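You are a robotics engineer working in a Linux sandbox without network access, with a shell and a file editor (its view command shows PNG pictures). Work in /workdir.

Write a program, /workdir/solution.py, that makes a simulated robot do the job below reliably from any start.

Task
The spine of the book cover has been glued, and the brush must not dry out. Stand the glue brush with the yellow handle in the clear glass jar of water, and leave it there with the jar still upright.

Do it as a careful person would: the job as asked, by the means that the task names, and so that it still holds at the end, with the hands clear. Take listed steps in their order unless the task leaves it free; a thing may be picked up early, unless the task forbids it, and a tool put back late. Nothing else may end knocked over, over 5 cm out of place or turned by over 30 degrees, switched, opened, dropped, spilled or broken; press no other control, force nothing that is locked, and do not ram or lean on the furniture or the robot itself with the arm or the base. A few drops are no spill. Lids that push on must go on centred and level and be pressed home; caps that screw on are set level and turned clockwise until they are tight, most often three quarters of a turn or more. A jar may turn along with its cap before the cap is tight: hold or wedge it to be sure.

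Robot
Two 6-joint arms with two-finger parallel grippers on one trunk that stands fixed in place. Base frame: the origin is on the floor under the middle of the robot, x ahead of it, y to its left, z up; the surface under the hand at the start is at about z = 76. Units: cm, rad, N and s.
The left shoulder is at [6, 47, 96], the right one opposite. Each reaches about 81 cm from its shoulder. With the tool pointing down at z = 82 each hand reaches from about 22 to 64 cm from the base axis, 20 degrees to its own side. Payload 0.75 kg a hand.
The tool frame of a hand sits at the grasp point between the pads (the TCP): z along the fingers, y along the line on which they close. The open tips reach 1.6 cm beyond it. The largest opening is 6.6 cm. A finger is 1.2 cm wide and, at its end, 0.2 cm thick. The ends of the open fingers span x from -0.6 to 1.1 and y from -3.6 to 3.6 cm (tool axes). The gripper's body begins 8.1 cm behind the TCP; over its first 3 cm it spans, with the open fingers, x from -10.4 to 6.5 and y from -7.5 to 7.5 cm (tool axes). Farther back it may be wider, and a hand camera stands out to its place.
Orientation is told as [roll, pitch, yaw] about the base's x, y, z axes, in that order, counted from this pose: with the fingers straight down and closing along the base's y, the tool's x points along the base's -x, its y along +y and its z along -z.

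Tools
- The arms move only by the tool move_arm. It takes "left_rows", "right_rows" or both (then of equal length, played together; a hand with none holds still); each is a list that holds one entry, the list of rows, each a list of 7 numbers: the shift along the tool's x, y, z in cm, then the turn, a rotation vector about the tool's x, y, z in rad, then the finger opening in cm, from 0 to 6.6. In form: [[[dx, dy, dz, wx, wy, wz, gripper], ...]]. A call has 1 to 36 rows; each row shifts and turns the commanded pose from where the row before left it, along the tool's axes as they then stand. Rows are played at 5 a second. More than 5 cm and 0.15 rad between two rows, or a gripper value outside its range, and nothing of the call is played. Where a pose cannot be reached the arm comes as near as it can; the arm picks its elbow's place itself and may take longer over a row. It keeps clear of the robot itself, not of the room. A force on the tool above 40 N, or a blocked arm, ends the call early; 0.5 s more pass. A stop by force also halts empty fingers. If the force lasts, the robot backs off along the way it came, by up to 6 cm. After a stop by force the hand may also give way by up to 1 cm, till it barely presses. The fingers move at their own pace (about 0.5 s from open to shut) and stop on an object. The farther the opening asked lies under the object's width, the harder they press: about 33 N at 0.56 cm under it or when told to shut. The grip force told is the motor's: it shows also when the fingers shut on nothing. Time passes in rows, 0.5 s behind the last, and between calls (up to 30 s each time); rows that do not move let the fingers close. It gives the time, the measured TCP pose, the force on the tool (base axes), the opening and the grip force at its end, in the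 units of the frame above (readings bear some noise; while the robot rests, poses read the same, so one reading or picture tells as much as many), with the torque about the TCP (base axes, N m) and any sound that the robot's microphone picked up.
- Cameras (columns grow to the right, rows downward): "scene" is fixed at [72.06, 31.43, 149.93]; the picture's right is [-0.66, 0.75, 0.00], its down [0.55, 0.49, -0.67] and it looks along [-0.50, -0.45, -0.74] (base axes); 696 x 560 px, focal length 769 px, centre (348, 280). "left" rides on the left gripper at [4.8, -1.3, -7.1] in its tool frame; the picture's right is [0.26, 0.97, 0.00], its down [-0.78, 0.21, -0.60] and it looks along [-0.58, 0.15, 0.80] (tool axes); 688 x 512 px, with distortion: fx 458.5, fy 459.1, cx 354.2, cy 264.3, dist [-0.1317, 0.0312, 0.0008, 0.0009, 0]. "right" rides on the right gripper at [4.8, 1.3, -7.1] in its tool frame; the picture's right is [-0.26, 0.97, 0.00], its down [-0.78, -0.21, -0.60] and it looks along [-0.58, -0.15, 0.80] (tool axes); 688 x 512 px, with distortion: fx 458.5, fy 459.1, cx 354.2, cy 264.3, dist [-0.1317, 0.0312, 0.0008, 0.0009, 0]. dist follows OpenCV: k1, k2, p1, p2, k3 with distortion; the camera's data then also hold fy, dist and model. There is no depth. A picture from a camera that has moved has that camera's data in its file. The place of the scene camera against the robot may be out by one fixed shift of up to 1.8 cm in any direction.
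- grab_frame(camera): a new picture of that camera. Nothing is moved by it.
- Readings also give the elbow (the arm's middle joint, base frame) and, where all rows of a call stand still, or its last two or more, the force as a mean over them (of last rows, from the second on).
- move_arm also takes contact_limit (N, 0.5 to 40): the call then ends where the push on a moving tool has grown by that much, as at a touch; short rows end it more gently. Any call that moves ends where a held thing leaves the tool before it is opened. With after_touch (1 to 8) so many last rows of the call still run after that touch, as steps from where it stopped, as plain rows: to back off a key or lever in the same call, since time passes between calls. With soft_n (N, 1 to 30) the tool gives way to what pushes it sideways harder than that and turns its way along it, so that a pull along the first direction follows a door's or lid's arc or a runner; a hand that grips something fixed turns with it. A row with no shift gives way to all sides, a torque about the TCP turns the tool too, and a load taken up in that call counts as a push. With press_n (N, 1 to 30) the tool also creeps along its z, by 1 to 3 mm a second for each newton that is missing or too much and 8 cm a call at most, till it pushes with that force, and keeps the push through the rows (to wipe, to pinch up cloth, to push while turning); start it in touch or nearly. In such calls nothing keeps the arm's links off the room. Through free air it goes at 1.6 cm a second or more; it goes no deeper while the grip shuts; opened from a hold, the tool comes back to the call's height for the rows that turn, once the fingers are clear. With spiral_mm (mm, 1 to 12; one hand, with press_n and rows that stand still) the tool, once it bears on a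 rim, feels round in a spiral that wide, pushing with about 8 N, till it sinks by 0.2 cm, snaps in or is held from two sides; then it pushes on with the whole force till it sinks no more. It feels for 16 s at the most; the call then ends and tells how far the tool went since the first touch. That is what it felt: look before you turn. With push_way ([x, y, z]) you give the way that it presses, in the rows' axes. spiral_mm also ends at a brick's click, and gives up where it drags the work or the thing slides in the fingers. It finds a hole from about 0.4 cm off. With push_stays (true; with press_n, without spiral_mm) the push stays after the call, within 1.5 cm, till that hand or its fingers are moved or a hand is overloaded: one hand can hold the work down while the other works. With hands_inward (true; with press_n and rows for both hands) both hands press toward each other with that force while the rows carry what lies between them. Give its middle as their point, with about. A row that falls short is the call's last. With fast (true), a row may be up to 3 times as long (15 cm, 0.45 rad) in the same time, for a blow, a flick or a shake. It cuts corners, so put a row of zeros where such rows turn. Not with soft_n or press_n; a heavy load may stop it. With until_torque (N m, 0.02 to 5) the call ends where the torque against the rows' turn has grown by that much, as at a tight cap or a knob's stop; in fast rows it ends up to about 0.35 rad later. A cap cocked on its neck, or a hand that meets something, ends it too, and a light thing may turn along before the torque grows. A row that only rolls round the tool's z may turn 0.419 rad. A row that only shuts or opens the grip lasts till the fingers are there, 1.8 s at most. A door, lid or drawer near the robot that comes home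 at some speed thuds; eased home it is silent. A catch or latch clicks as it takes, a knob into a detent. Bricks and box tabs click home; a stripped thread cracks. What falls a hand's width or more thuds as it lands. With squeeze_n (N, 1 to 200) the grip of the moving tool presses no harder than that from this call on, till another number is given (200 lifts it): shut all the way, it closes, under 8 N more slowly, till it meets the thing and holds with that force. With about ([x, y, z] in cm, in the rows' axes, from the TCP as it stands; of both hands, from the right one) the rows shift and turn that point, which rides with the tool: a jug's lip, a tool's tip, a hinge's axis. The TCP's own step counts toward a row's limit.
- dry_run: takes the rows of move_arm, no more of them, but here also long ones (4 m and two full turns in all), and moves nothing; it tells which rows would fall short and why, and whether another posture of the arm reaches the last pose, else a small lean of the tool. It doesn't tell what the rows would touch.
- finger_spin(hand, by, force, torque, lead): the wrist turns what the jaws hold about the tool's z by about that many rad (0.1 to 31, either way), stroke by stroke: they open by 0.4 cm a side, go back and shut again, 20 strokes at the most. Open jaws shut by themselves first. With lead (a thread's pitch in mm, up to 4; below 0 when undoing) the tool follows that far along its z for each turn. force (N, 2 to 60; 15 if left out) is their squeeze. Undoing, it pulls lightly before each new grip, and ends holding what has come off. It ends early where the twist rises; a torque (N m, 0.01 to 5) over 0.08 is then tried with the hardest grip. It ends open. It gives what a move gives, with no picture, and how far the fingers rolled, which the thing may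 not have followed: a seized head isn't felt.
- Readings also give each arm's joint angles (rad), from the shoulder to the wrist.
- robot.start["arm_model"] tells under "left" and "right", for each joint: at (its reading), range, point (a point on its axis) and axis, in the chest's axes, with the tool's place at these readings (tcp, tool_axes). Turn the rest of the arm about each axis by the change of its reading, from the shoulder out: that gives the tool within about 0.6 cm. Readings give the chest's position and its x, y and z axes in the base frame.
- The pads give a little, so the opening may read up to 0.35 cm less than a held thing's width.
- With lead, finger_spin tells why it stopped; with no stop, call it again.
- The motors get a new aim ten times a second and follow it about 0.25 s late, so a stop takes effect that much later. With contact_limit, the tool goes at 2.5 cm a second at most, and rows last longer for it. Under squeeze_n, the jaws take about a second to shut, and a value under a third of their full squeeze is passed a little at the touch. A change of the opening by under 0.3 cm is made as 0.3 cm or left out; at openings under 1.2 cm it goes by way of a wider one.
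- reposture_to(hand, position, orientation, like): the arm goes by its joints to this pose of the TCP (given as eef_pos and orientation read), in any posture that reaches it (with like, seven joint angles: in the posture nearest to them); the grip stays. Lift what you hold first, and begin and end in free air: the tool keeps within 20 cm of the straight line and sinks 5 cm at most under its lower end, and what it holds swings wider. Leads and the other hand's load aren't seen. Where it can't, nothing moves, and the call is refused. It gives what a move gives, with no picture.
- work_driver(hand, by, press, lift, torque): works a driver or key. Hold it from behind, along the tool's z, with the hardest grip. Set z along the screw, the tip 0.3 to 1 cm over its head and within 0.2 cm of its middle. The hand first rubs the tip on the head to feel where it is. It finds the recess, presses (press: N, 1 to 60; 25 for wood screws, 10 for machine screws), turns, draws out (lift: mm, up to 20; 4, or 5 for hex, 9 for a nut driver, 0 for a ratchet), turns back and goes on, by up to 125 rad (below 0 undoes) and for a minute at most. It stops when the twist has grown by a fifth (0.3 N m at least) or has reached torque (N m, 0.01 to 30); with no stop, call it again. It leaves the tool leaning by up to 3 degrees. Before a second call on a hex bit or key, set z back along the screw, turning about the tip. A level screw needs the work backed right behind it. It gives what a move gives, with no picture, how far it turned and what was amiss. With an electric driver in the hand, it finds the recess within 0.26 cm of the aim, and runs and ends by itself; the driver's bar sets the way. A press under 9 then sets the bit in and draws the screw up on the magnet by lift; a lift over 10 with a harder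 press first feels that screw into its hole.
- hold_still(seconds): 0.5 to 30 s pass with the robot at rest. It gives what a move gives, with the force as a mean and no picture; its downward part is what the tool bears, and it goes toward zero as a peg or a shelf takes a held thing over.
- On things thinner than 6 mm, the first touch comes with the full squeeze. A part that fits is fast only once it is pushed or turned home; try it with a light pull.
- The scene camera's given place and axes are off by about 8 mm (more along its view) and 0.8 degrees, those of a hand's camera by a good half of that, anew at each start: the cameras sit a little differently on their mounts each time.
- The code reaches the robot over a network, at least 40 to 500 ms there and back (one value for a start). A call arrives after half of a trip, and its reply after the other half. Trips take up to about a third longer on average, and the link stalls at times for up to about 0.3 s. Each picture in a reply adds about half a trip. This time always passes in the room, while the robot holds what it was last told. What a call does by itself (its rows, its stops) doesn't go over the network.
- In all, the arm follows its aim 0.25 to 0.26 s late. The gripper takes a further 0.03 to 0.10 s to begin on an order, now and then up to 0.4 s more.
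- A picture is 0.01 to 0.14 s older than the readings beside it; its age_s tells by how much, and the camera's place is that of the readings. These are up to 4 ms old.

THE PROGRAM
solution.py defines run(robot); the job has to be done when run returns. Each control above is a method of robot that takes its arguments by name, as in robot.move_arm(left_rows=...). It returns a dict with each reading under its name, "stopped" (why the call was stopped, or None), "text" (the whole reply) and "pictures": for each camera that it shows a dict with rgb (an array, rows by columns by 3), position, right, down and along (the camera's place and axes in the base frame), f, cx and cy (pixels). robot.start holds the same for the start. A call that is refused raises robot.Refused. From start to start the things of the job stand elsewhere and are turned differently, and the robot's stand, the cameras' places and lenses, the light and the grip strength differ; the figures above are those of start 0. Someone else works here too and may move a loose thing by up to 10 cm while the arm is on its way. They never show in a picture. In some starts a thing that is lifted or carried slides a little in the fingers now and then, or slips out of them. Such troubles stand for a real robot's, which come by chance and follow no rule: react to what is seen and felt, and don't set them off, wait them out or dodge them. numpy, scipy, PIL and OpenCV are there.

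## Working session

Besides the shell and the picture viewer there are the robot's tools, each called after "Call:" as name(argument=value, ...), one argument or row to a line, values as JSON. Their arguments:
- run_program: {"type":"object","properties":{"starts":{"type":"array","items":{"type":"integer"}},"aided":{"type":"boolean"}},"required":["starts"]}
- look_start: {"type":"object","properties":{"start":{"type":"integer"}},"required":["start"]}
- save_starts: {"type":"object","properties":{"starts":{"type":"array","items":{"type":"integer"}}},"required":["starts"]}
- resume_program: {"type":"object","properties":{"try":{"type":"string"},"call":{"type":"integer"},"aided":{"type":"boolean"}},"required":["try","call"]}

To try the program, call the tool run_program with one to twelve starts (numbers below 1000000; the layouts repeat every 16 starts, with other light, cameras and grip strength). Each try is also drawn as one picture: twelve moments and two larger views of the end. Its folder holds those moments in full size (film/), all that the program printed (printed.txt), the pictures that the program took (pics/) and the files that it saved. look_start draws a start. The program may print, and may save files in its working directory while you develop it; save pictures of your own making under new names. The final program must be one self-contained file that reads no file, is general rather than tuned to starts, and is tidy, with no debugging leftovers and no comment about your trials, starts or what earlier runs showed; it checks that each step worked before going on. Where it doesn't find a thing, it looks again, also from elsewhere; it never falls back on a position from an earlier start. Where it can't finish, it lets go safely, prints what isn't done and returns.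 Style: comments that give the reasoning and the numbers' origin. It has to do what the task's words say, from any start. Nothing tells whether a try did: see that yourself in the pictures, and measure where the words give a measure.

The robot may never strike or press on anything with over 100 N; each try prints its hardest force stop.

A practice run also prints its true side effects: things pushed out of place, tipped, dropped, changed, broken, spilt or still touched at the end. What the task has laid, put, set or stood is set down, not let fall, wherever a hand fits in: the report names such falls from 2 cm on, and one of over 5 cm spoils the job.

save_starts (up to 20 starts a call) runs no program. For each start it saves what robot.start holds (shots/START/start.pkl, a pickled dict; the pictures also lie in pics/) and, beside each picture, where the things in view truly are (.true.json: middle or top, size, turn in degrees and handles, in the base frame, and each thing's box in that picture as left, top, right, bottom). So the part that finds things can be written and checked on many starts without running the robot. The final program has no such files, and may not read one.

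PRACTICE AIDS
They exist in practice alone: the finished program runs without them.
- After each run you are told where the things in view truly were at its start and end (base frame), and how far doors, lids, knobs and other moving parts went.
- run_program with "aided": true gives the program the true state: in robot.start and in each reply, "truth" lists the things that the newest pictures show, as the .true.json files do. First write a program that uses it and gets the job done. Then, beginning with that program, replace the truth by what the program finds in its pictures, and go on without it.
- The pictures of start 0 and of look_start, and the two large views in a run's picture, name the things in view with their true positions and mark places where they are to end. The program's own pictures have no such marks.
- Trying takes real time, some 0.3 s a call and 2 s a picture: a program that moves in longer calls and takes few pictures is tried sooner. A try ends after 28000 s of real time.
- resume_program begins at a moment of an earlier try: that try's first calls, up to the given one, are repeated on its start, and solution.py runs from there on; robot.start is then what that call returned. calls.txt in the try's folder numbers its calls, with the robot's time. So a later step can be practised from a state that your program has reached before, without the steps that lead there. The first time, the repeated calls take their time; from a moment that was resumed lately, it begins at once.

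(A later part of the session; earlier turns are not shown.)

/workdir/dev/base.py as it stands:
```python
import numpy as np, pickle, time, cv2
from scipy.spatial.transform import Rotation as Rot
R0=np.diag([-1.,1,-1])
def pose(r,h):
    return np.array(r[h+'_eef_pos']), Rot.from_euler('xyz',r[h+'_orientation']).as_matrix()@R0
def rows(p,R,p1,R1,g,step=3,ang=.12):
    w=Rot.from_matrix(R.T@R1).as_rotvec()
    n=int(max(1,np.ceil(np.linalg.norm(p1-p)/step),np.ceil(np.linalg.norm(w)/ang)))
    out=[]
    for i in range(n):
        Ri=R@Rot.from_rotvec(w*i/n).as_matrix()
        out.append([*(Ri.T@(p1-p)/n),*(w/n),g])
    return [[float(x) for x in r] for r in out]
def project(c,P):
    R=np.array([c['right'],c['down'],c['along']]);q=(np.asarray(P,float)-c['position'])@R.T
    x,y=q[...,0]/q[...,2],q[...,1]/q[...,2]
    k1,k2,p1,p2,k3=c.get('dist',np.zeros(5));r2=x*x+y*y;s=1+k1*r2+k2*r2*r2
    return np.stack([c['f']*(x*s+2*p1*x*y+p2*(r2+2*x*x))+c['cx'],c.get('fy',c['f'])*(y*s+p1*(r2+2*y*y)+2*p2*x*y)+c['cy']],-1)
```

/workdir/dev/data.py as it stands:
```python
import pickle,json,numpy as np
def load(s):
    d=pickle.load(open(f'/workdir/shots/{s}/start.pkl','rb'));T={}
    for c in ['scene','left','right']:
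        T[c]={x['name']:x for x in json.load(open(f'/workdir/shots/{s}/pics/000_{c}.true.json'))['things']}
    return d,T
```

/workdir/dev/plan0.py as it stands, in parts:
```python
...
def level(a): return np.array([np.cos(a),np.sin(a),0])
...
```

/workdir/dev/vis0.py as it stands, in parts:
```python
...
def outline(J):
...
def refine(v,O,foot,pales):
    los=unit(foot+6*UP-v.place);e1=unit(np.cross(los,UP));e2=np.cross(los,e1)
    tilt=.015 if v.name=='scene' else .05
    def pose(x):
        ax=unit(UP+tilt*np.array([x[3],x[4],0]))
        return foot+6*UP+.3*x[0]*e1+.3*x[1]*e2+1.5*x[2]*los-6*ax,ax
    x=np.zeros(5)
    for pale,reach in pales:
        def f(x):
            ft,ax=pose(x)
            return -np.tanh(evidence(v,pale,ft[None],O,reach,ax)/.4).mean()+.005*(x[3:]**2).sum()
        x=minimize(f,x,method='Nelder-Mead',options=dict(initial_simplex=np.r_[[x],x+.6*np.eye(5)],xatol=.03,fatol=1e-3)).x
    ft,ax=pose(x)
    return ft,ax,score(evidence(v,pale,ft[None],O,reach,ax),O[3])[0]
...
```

```bash
cd /workdir; cat > dev/p1.py <<'E'
"""Stand the yellow glue brush, bristles down, in the glass jar of water.

One arm pinches the handle off the table, turns the brush upright and lowers it
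to the bottom of the jar. The read poses are some degrees off and the holding
hand cannot see the bristles, so the other hand and the scene camera measure
the brush against the jar before it goes in. Where no grip serves both the
pick and the jar, the brush is first laid down at a handier place.

Units are cm, rad, N and s, in the base frame unless said otherwise.
"""
from collections import namedtuple

import cv2
import numpy as np
from numpy.linalg import norm
from scipy.ndimage import map_coordinates
from scipy.optimize import least_squares, minimize
from scipy.spatial.transform import Rotation

UP = np.array([0.0, 0.0, 1.0])
TABLE_Z = 76.0  # as told; the fingers feel for the exact height

# The brush, measured in pictures: distances from the bristles' tip to the blue
# ferrule, to the yellow handle and to the handle's tail.
FERRULE_AT, HANDLE_AT, TAIL_AT = 2.2, 6.0, 18.6
BRUSH_R = 0.4
# The jar, measured likewise: outer radius, height, water level, inner floor.
JAR_R, JAR_H, WATER_H, JAR_FLOOR = 3.7, 9.5, 6.7, 0.4

# The fingertips end 1.6 beyond the TCP, so with them on the table the handle's
# axis is pinched one radius short of that.
FINGERTIP = 1.6
PINCH = np.array([0.0, 0.0, FINGERTIP - BRUSH_R])
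WIDE_OPEN = 6.6
PICK_OPEN = 3.6  # 1.4 to spare on each side of the handle
HELD_WIDTH = (0.2, 1.2)  # the tapered handle, less what the pads give

# The hand as balls (x, y, z, radius) in the tool frame, from its told size and
# its outline in pictures. The first six are the fingers at PICK_OPEN.
HAND_BALLS = np.array(
    [(0, y, -1.5, 1.2) for y in (-2.3, 2.3)]
    + [(x, y, -5.3, 1.5) for x in (-1.8, 1.8) for y in (-2.9, 2.9)]
    + [(x, y, -9.4, 1.7) for x in (-1.2, 1.0) for y in (-6.3, -3.3, 3.3, 6.3)]  # rail
    + [(0, 0, -13, 4), (0, 0, -19, 4)]  # motor and wrist
    + [(-9.5, 0, -12.7, 3.3), (5.2, 1, -8.4, 1.5), (5.2, -1, -8.4, 1.5)]  # cameras
)
FINGER_BALLS = 6
BRACKET_BALL = HAND_BALLS[-3]
# The robot's own deck: front edge and top, from the shoulder (found by dry runs).
DECK_AHEAD, DECK_BELOW = 11.0, 12.7


class Setback(Exception):
    """A step did not work; the job goes on from a fresh look at the table."""


# ---------------------------------------------------------------- geometry

def unit(v):
    return v / np.maximum(norm(v, axis=-1, keepdims=True), 1e-12)


def dot(a, b):
    return (a * b).sum(-1)


def bearing(azimuth, rise=0.0):
    """Unit vector(s) at this azimuth and this angle above the level."""
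    azimuth, rise = np.broadcast_arrays(azimuth, rise)
    flat = np.cos(rise)
    return np.stack([flat * np.cos(azimuth), flat * np.sin(azimuth), np.sin(rise)], -1)


def turn(rotvec):
    return Rotation.from_rotvec(rotvec).as_matrix()


def frame(first, second):
    """Right-handed axes, as columns, from two square unit vectors."""
    first, second = np.broadcast_arrays(first, second)
    return np.stack([first, second, np.cross(first, second)], -1)


def combinations(*values):
    return [grid.ravel() for grid in np.meshgrid(*values, indexing="ij")]


def segment_distance(point, a, b):
    share = np.clip(dot(point - a, b - a) / dot(b - a, b - a), 0, 1)
    return norm(a + share[..., None] * (b - a) - point, axis=-1)


class Pose(namedtuple("Pose", "p R")):
    """Place and axes (columns) of a thing, or a stack of these.

    A brush's pose sits at the bristles' tip. Its first axis runs up the handle
    and its second is the way from which the fingers come on to it.
    """

    def __mul__(self, other):
        return Pose(self.at(other.p), self.R @ other.R)

    def at(self, point):
        return self.p + (self.R @ np.asarray(point, float)[..., None])[..., 0]

    def along(self, distance):
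        return self.p + distance * self.R[..., 0]

    def inverse(self):
        back = Pose(0.0, np.swapaxes(self.R, -1, -2))
        return Pose(-back.at(self.p), back.R)

    def shifted(self, by):
        return Pose(self.p + by, self.R)

    def pick(self, i):
        return Pose(self.p[i], self.R[i])


def lying(tip, azimuth):
    """A brush on the table, its handle running off at this azimuth."""
    return Pose(tip, frame(bearing(azimuth), -UP))


def standing(jar, azimuth, lean):
    """A brush on the jar's floor, as far from the wall below as from the rim above."""
    back = bearing(azimuth) * np.tan(lean)[..., None] * (JAR_H - JAR_FLOOR) / 2
    return Pose(jar + JAR_FLOOR * UP - back,
                frame(bearing(azimuth, np.pi / 2 - lean), bearing(azimuth, -lean)))


def pinched(side, tilt, grip):
    """A brush in the tool frame, pinched this far from its tip.

    The bristles point to the tool's +x (side 1) or -x (side -1), and the hand
    tilts back over the tail, which lets it stay steeper over the jar.
    """
    zero = np.zeros_like(tilt)
    handle = np.stack([-side * np.cos(tilt), zero, -np.sin(tilt)], -1)
    onto = np.stack([-side * np.sin(tilt), zero, np.cos(tilt)], -1)
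    return Pose(PINCH - grip[..., None] * handle, frame(handle, onto))


# ------------------------------------------------------------------ seeing

class View:
    """A picture, freed of lens distortion, with its camera's told pose."""

    def __init__(self, camera, picture):
        self.on_hand = camera != "scene"
        self.place = np.array(picture["position"], float)
        self.axes = np.array([picture[k] for k in ("right", "down", "along")], float)
        # How far the told pose may be off (cm, rad), from the robot's description.
        self.doubt = (0.8, 0.05) if self.on_hand else (1.3, 0.015)
        self.f = float(picture["f"])
        self.centre = np.array([picture["cx"], picture["cy"]]) - 0.5
        self.rgb = np.ascontiguousarray(picture["rgb"], np.uint8)
        if "dist" in picture:
            pad = 40  # keeps the corners that straightening pushes outward
            (cx, cy), (rows, cols) = self.centre, self.rgb.shape[:2]
            bent = np.array([[self.f, 0, cx], [0, picture["fy"], cy], [0, 0, 1]])
            straight = np.array([[self.f, 0, cx + pad], [0, self.f, cy + pad], [0, 0, 1]])
            maps = cv2.initUndistortRectifyMap(
                bent, np.array(picture["dist"], float), None, straight,
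                (cols + 2 * pad, rows + 2 * pad), cv2.CV_32FC1)
            self.rgb = cv2.remap(self.rgb, *maps, cv2.INTER_LINEAR)
            self.centre = self.centre + pad
        smooth = cv2.GaussianBlur(self.rgb.astype(np.float32), (0, 0), 0.6)  # against grain
        self.hue, self.saturation, self.value = cv2.split(cv2.cvtColor(smooth, cv2.COLOR_RGB2HSV))
        self.paleness = (smooth.min(2) + 4) / (self.value + 4)
        self.wood = self.colour(8, 42, 0.45, 45)

    def colour(self, hue_from, hue_to, saturation, value):
        return ((self.hue > hue_from) & (self.hue < hue_to)
                & (self.saturation > saturation) & (self.value > value)).astype(np.uint8)

    def project(self, points):
        local = (points - self.place) @ self.axes.T
        return self.centre + self.f * local[..., :2] / np.maximum(local[..., 2:], 1e-3)

    def ray(self, pixels):
        return unit((pixels - self.centre) / self.f @ self.axes[:2] + self.axes[2])

    def on_level(self, pixels, z):
        ray = self.ray(pixels)
        return self.place + ray * (z - self.place[2]) / np.minimum(ray[..., 2:], -1e-3)

    def scale(self, point):
        """Pixels per cm at this point."""
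        return self.f / max((point - self.place) @ self.axes[2], 1.0)

    def corrected(self, error):
        """The projection, given the camera's error (shift, turn) in units of its doubt."""
        shift, spin = error[:3] * self.doubt[0], turn(error[3:] * self.doubt[1])
        return lambda points: self.project(self.place + (points - self.place - shift) @ spin)


def sample(image, pixels, mode="constant"):
    return map_coordinates(image, [pixels[..., 1], pixels[..., 0]], float, order=1, mode=mode)


# The glass has no colour of its own, but four of its edges show pale against
# the wood: the near foot, the water's far edge, the far rim and the wet sides.
FOOT, WATER, RIM, SIDES = range(4)
JarSight = namedtuple("JarSight", "view foot axis score")


def jar_outline():
    """Rows of point, outward way, tangent and edge; x points to the camera."""
    rows = []
    arcs = ((FOOT, -70, 70, 20, JAR_R - 0.15, 0.2),  # the foot is rounded off
            (WATER, 115, 245, 20, JAR_R - 0.35, WATER_H),  # inside the wall
            (RIM, 70, 290, 30, JAR_R, JAR_H - 0.1))
    for edge, first, last, count, radius, z in arcs:
        for out in bearing(np.radians(np.linspace(first, last, count))):
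            rows.append([*(radius * out + z * UP), *out, *np.cross(UP, out), edge])
    for out in bearing(np.radians([-82, 82])):
        for z in np.linspace(1, 4.5, 6):
            rows.append([*(JAR_R * out + z * UP), *out, *UP, SIDES])
    return np.array(rows)


JAR_OUTLINE = jar_outline()


def jar_contrast(view, pale, reach, feet, axis=UP, outline=JAR_OUTLINE):
    """For jars at these feet, how well each outline point shows (-1 to 1).

    The rim must be paler than both its sides, reach pixels away; the other
    edges paler within than without. A clear edge has a contrast of 0.3 to 0.5.
    """
    across = unit(np.cross(axis, view.place - feet))
    axes = np.swapaxes(frame(np.cross(across, axis), across), 1, 2)
    points = feet[:, None] + outline[:, :3] @ axes
    pixels = view.project(points)
    outward = view.project(points + 0.05 * outline[:, 3:6] @ axes) - pixels
    tangent = view.project(points + 0.05 * outline[:, 6:9] @ axes) - pixels
    normal = unit(tangent[..., ::-1] * [1, -1])
    normal *= reach * np.sign(dot(normal, outward))[..., None]
    inner, on, outer = (sample(pale, pixels + k * normal, "nearest") for k in (-1, 0, 1))
    contrast = np.where(outline[:, 9] == RIM, 2 * (on - np.maximum(inner, outer)), inner - outer)
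    return np.tanh(contrast / 0.3)


def jar_score(contrast):
    """The weakest edge counts for half, so that a pot or a patch of glare fails."""
    edges = np.stack([contrast[:, JAR_OUTLINE[:, 9] == e].mean(1) for e in range(4)], 1)
    return (edges.mean(1) + edges.min(1)) / 2


def refine_jar(view, foot, stages):
    """Fit the outline's place, range and (for the camera's error) tilt."""
    middle = foot + WATER_H * UP
    sight = unit(middle - view.place)
    steps = frame(sight, unit(np.cross(sight, UP))) * [1.5, 0.3, 0.3]  # range shows least

    def jar_at(x):
        axis = unit(UP + view.doubt[1] * np.array([x[3], x[4], 0]))
        return (middle + steps @ x[:3] - WATER_H * axis)[None], axis

    def cost(x, pale, reach):
        return 0.005 * dot(x[3:], x[3:]) - jar_contrast(view, pale, reach, *jar_at(x)).mean()

    x = np.zeros(5)
    for stage in stages:
        options = dict(initial_simplex=np.r_[[x], x + 0.6 * np.eye(5)], xatol=0.03, fatol=1e-3)
        x = minimize(cost, x, stage, "Nelder-Mead", options=options).x
    feet, axis = jar_at(x)
    return JarSight(view, feet[0], axis, jar_score(jar_contrast(view, *stages[-1], feet, axis))[0])


def see_jar(view, near=None):
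    """The upright jar in this view, or None. It may have been moved 10 cm from near."""
    stages = [(cv2.GaussianBlur(view.paleness, (0, 0), blur), reach)
              for blur, reach in ((1.5, 4), (0.7, 3))]
    rows, cols = view.hue.shape
    pixels = np.mgrid[0:cols:3, 0:rows:3].reshape(2, -1).T
    # To a tilted hand camera the table seems higher or lower than it is.
    levels = TABLE_Z + np.array([-2, 0, 2] if view.on_hand else [0])
    feet = np.concatenate([view.on_level(pixels, z + WATER_H) for z in levels]) - WATER_H * UP
    feet = feet[(feet[:, 0] > 17) & (feet[:, 0] < 80) & (abs(feet[:, 1]) < 90)]  # in reach
    if near is not None:
        feet = feet[norm(feet - near, axis=1) < 16]
    few = JAR_OUTLINE[JAR_OUTLINE[:, 9] <= WATER][::5]  # a quick first sieve
    feet = feet[jar_contrast(view, *stages[0], feet, outline=few).mean(1) > 0.3]
    scores = jar_score(jar_contrast(view, *stages[0], feet))
    fits = []
    while len(feet) and len(fits) < 4:
        best = feet[scores.argmax()]
        fits.append(refine_jar(view, best, stages))
        apart = norm(view.project(feet) - view.project(best), axis=1) > 12
        feet, scores = feet[apart], scores[apart]
    # A jar in plain view scores 0.5 to 0.9; with one edge absent 0.375 is the most.
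    return max((fit for fit in fits if fit.score > 0.38), key=lambda fit: fit.score, default=None)


# ends: pixels on the axis at both ends of what shows, the bristles' side first.
# marks: pixels of FERRULE_AT, HANDLE_AT and TAIL_AT, as far as they show.
BrushSight = namedtuple("BrushSight", "view ends width marks")


def blobs(mask):
    count, labels, stats, _ = cv2.connectedComponentsWithStats(mask)
    large = sorted((i for i in range(1, count) if stats[i, 4] >= 12), key=lambda i: -stats[i, 4])
    return [np.argwhere(labels == i)[:, ::-1].astype(float) for i in large[:30]]


def bar(pixels):
    """Middle, direction, length and width of the bar that these pixels fill."""
    spread, ways = np.linalg.eigh(np.cov(pixels.T))
    width, length = np.sqrt(12 * np.maximum(spread, 0) + 1)
    return pixels.mean(0), ways[:, 1], length, width


def trace_stick(view, seed, yellows, blues):
    """Grow a yellow bar into a sighting; fingers or glints may cut it in pieces."""
    middle, way, length, width = bar(seed)
    if length < 2.2 * width:
        return None

    def in_line(blob, gap):
        along, off = abs((blob - middle) @ way), abs((blob - middle) @ [-way[1], way[0]])
        return (np.mean(off < 0.8 * width + 1 + 0.04 * along) > 0.85
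                and along.min() < length / 2 + gap * width)

    yellow = np.concatenate([b for b in yellows if b is seed or in_line(b, 8)])
    blue = np.concatenate([b for b in blues if in_line(b, 14)] + [np.empty((0, 2))])
    if len(blue):
        if (np.median(blue, 0) - yellow.mean(0)) @ way > 0:
            way = -way
        beyond = (yellow @ way).min() - blue @ way
        blue = blue[(beyond > -width) & (beyond < 9 * width)]
        if len(blue) < width ** 2 or (yellow @ way).min() - (blue @ way).max() > 3 + width / 2:
            blue = blue[:0]  # not a ferrule that joins this handle
    middle, refined, _, _ = bar(np.r_[yellow, blue])
    way = refined * np.sign(refined @ way)

    def ends_of(pixels):
        return middle + np.percentile((pixels - middle) @ way, [0.2, 99.8])[:, None] * way

    ends, marks = ends_of(yellow), {}
    past = (3 + width * np.array([[0.2], [0.5], [0.8]])) * way
    if len(blue):
        ferrule = ends_of(blue)
        marks[HANDLE_AT] = (ferrule[1] + ends[0]) / 2
        ends[0] = ferrule[0]
        if sample(view.value, ends[0] - past).min() > 110:  # white bristles, not a finger
            marks[FERRULE_AT] = ends[0]
    elif sample(view.wood, ends[0] - past).sum() > sample(view.wood, ends[1] + past).sum():
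        ends, past = ends[::-1], -past
    if sample(view.wood, ends[1] + past).min() > 0.5:  # it ends, rather than being hidden
        marks[TAIL_AT] = ends[1]
    return BrushSight(view, ends, width, marks)


def sticks(view):
    """Sightings of all yellow sticks in the view, the likelier ones first."""
    blues = blobs(view.colour(205, 255, 0.3, 35))
    # The wood's hue ends near 40 degrees and the handle's is near 58. Glare can
    # bleach wood to a pale yellow, which the stricter limits cut away.
    for hue, saturation in ((45, 0.35), (50, 0.62)):
        yellows = blobs(view.colour(hue, 80, saturation, 40))
        for seed in yellows:
            sight = trace_stick(view, seed, yellows, blues)
            if sight:
                yield sight


def brush_misfit(sight, project, brush):
    """How far a sighting lies from this brush, in units of what a picture resolves."""
    tip, tail = project(brush.along(np.array([[HANDLE_AT], [TAIL_AT - 3]])))
    way = unit(tail - tip)
    scale = sight.width / (2 * BRUSH_R)
    across = (sight.ends - tip) @ [-way[1], way[0]] / (0.7 + 0.04 * scale)
    along = [(pixel - project(brush.along(at))) @ way / (1 + 0.15 * scale)
             for at, pixel in sight.marks.items()]
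    return np.r_[across, along]


def as_lying(sight, ferrule_needed=True):
    """The brush that this sighting shows on the table, or None if the sizes are wrong."""
    view, z = sight.view, TABLE_Z + BRUSH_R
    ends = view.on_level(sight.ends, z)
    marks = {at: view.on_level(pixel, z) for at, pixel in sight.marks.items()}
    if not (2 < norm(ends[1] - ends[0]) < 24 and 0.3 < sight.width / view.scale(ends.mean(0)) < 1.7):
        return None
    if HANDLE_AT in marks:
        for at, place in marks.items():
            if abs(norm(place - marks[HANDLE_AT]) - abs(at - HANDLE_AT)) > 1 + 0.15 * abs(at - HANDLE_AT):
                return None
    elif ferrule_needed or not marks:
        return None
    way = unit(ends[1] - ends[0])
    tip = np.mean([place - at * way for at, place in marks.items()], 0)
    return lying(tip, np.arctan2(way[1], way[0]))


def fit_lying(sights, guess, pivots):
    """The lying brush as the read hand has to meet it, and the worst misfit.

    The sightings come from one hand on its way down. The whole hand is turned
    about its fingertips (pivots) by one unknown error, which shows as the
    height changes.
    """
    azimuth = np.arctan2(guess.R[1, 0], guess.R[0, 0])

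    def brush_at(x):
        way = azimuth + x[3]
        return lying(guess.along(TAIL_AT / 2) * [1, 1, 0] - TAIL_AT / 2 * bearing(way)
                     + (TABLE_Z + BRUSH_R) * UP + x[:3] * [8, 8, 0.5], way)

    def misfit(x):
        spin = turn(x[4:] * sights[0].view.doubt[1] * [1, 1, 0])
        parts = [brush_misfit(s, lambda q, s=s, c=c: s.view.project(c + (q - c) @ spin), brush_at(x))
                 for s, c in zip(sights, pivots)]
        return np.concatenate(parts + [x])

    fit = least_squares(misfit, np.zeros(7))
    return brush_at(fit.x), abs(fit.fun).max()


def see_held(view, expected):
    """The sighting of the held brush, which may have slid or swung in the fingers."""
    grip, joint = view.project(expected.along(np.array([[13.0], [HANDLE_AT]])))
    scale = view.scale(expected.along(HANDLE_AT))
    for sight in sticks(view):
        way = unit(sight.ends[1] - sight.ends[0])
        if (HANDLE_AT in sight.marks and 0.4 < sight.width / scale < 1.5
                and norm(sight.marks[HANDLE_AT] - joint) < 10 * scale
                and abs((grip - sight.ends[0]) @ [-way[1], way[0]]) < 7 * scale):
            return sight
    return None


def fit_held(pairs, hand, hold):
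    """The held brush and the jar's foot, from views that each show both.

    Each camera's error is an unknown too; the jar pins it down, so the brush
    comes out right against the jar. Also returns the typical misfit.
    """
    guess = hand * hold
    pinch, closing = hand.at(PINCH), hand.R[:, 1]
    grip = (pinch - guess.p) @ guess.R[:, 0]
    foot = np.mean([jar.foot for jar, _ in pairs], 0) * [1, 1, 0] + TABLE_Z * UP

    def things_at(x):
        # Between flat pads the brush can swing and slide, but hardly turn sideways.
        axes = turn(0.4 * x[0] * closing + 0.07 * x[1] * guess.R[:, 1]) @ guess.R
        tip = pinch + 0.7 * axes[:, 1:] @ x[2:4] - (grip + 2.5 * x[4]) * axes[:, 0]
        return Pose(tip, axes), foot + [5 * x[5], 5 * x[6], 0]

    def misfit(x):
        brush, jar_foot = things_at(x)
        parts = []
        for (jar, sight), error in zip(pairs, x[7:].reshape(-1, 6)):
            view, project = jar.view, jar.view.corrected(error)
            seen = view.project(np.array([jar.foot, jar.foot + JAR_H * jar.axis]))
            parts.append((project(np.array([jar_foot, jar_foot + JAR_H * UP])) - seen).ravel() / 1.2)
            away = norm(jar_foot - view.place - error[:3] * view.doubt[0])
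            parts.append([(away / norm(jar.foot - view.place) - 1) / 0.025])  # from its size
            parts.append(brush_misfit(sight, project, brush))
        return np.concatenate(parts + [x])

    fit = least_squares(misfit, np.zeros(7 + 6 * len(pairs)), loss="soft_l1", f_scale=2)
    return (*things_at(fit.x), np.sqrt(2 * fit.cost / len(fit.fun)))


def camera_side_error(view, hand, opening):
    """How far the camera truly sits from its told place along the jaws, or None.

    The dark fingertips are in view and must lie evenly about the tool's axis.
    """
    tips = []
    for side in (-1, 1):
        x, y = combinations(np.arange(-1.5, 2.5, 0.04), side * np.arange(0.3, opening, 0.04))
        pixels = view.project(hand.at(np.stack([x, y, np.full_like(x, FINGERTIP)], -1)))
        finger = (sample(view.paleness, pixels) > 0.55) & (sample(view.value, pixels) < 120)
        mask = finger.reshape(100, -1).astype(np.uint8)
        finger = cv2.morphologyEx(mask, cv2.MORPH_OPEN, np.ones((3, 3))).ravel() > 0
        if not finger.any() or x[finger].max() > 2.2:  # lost against something dark
            return None
        tips.append(y[finger & (x > x[finger].max() - 0.1)].mean())
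    return -np.mean(tips) if abs(tips[1] - tips[0] - opening - 0.3) < 0.6 else None

E
cat > dev/t1.py <<'E'
from p1 import *
from data import load
from base import pose
import time
t0=time.time();st={c:[0,0] for c in('scene','left','right')};E=[]
for s in range(0,80):
    d,T=load(s);line=f'{s:2d}';flag=False
    for cam in('scene','left','right'):
        v=View(cam,d['pictures'][cam]);b=T[cam]['glue brush']
        br=next(filter(None,map(as_lying,sticks(v))),None)
        j=see_jar(v)
        line+=f' | {cam}'
        if br:
            st[cam][0]+=1
            e=br.along(9.3)-b['centre'];a=(np.degrees(np.arctan2(br.R[1,0],br.R[0,0]))-b['yaw'])%360-180
            line+=f' B{e[:2].round(1)} {a:.0f}';flag|=norm(e)>4 or abs(a)>8
        elif cam=='scene': flag=True
        if j:
            st[cam][1]+=1;tr=np.r_[T[cam]['water jar']['centre'][:2],76]
            e=j.foot-tr;line+=f' J{e.round(1)} {j.score:.2f}';flag|=norm(e)>4.5;E.append((cam=='scene',norm(j.foot-v.place)/norm(tr-v.place)))
        elif cam=='scene': flag=True
        if cam!='scene':
            c=camera_side_error(v,Pose(*pose(d,cam)),6.6);line+=f' c{c if c is None else round(c,2)}'
    if flag: print(line)
E=np.array(E);print(st,time.time()-t0,[(E[E[:,0]==k,1].mean(),E[E[:,0]==k,1].std()) for k in(0,1)])
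E
python3 dev/t1.py
```

```text
 1 | scene B[ 0.9 -0.4] 1 | left J[ 2.2  2.3 -0.8] 0.66 c0.1 | right B[0.2 0.3] -1 cNone
 8 | scene J[ 0.4 -0.5  2.5] 0.72 | left cNone | right c-0.22
16 | scene B[-0.6 -0.5] -1 | left J[ 0.  -0.3 -0.3] 0.76 c-0.04 | right B[-1.3 -0.2] 0 cNone
24 | scene J[-1.8  0.9  1.1] 0.48 | left cNone | right B[-1.  -0.8] -0 c0.54
54 | scene B[-0.3  0.8] -1 | left B[-1.3  2.8] -1 J[-0.5  2.   0.2] 0.72 c-0.26 | right B[-2.9  0.7] -2 c0.15
72 | scene J[ 0.4  0.7 -0.6] 0.72 | left cNone | right B[-2.1 -0.5] -0 c0.02
73 | scene B[-1.  -1.3] -0 J[ 0.9 -2.3  3.9] 0.75 | left J[ 0.8 -1.1 -0.6] 0.43 cNone | right B[-2.9 -2. ] -6 c-0.35
{'scene': [77, 77], 'left': [16, 68], 'right': [62, 1]} 99.77076292037964 [(np.float64(0.9973831223350547), np.float64(0.016970356896739903)), (np.float64(0.9883011809419487), np.float64(0.011217082094768608))]
```

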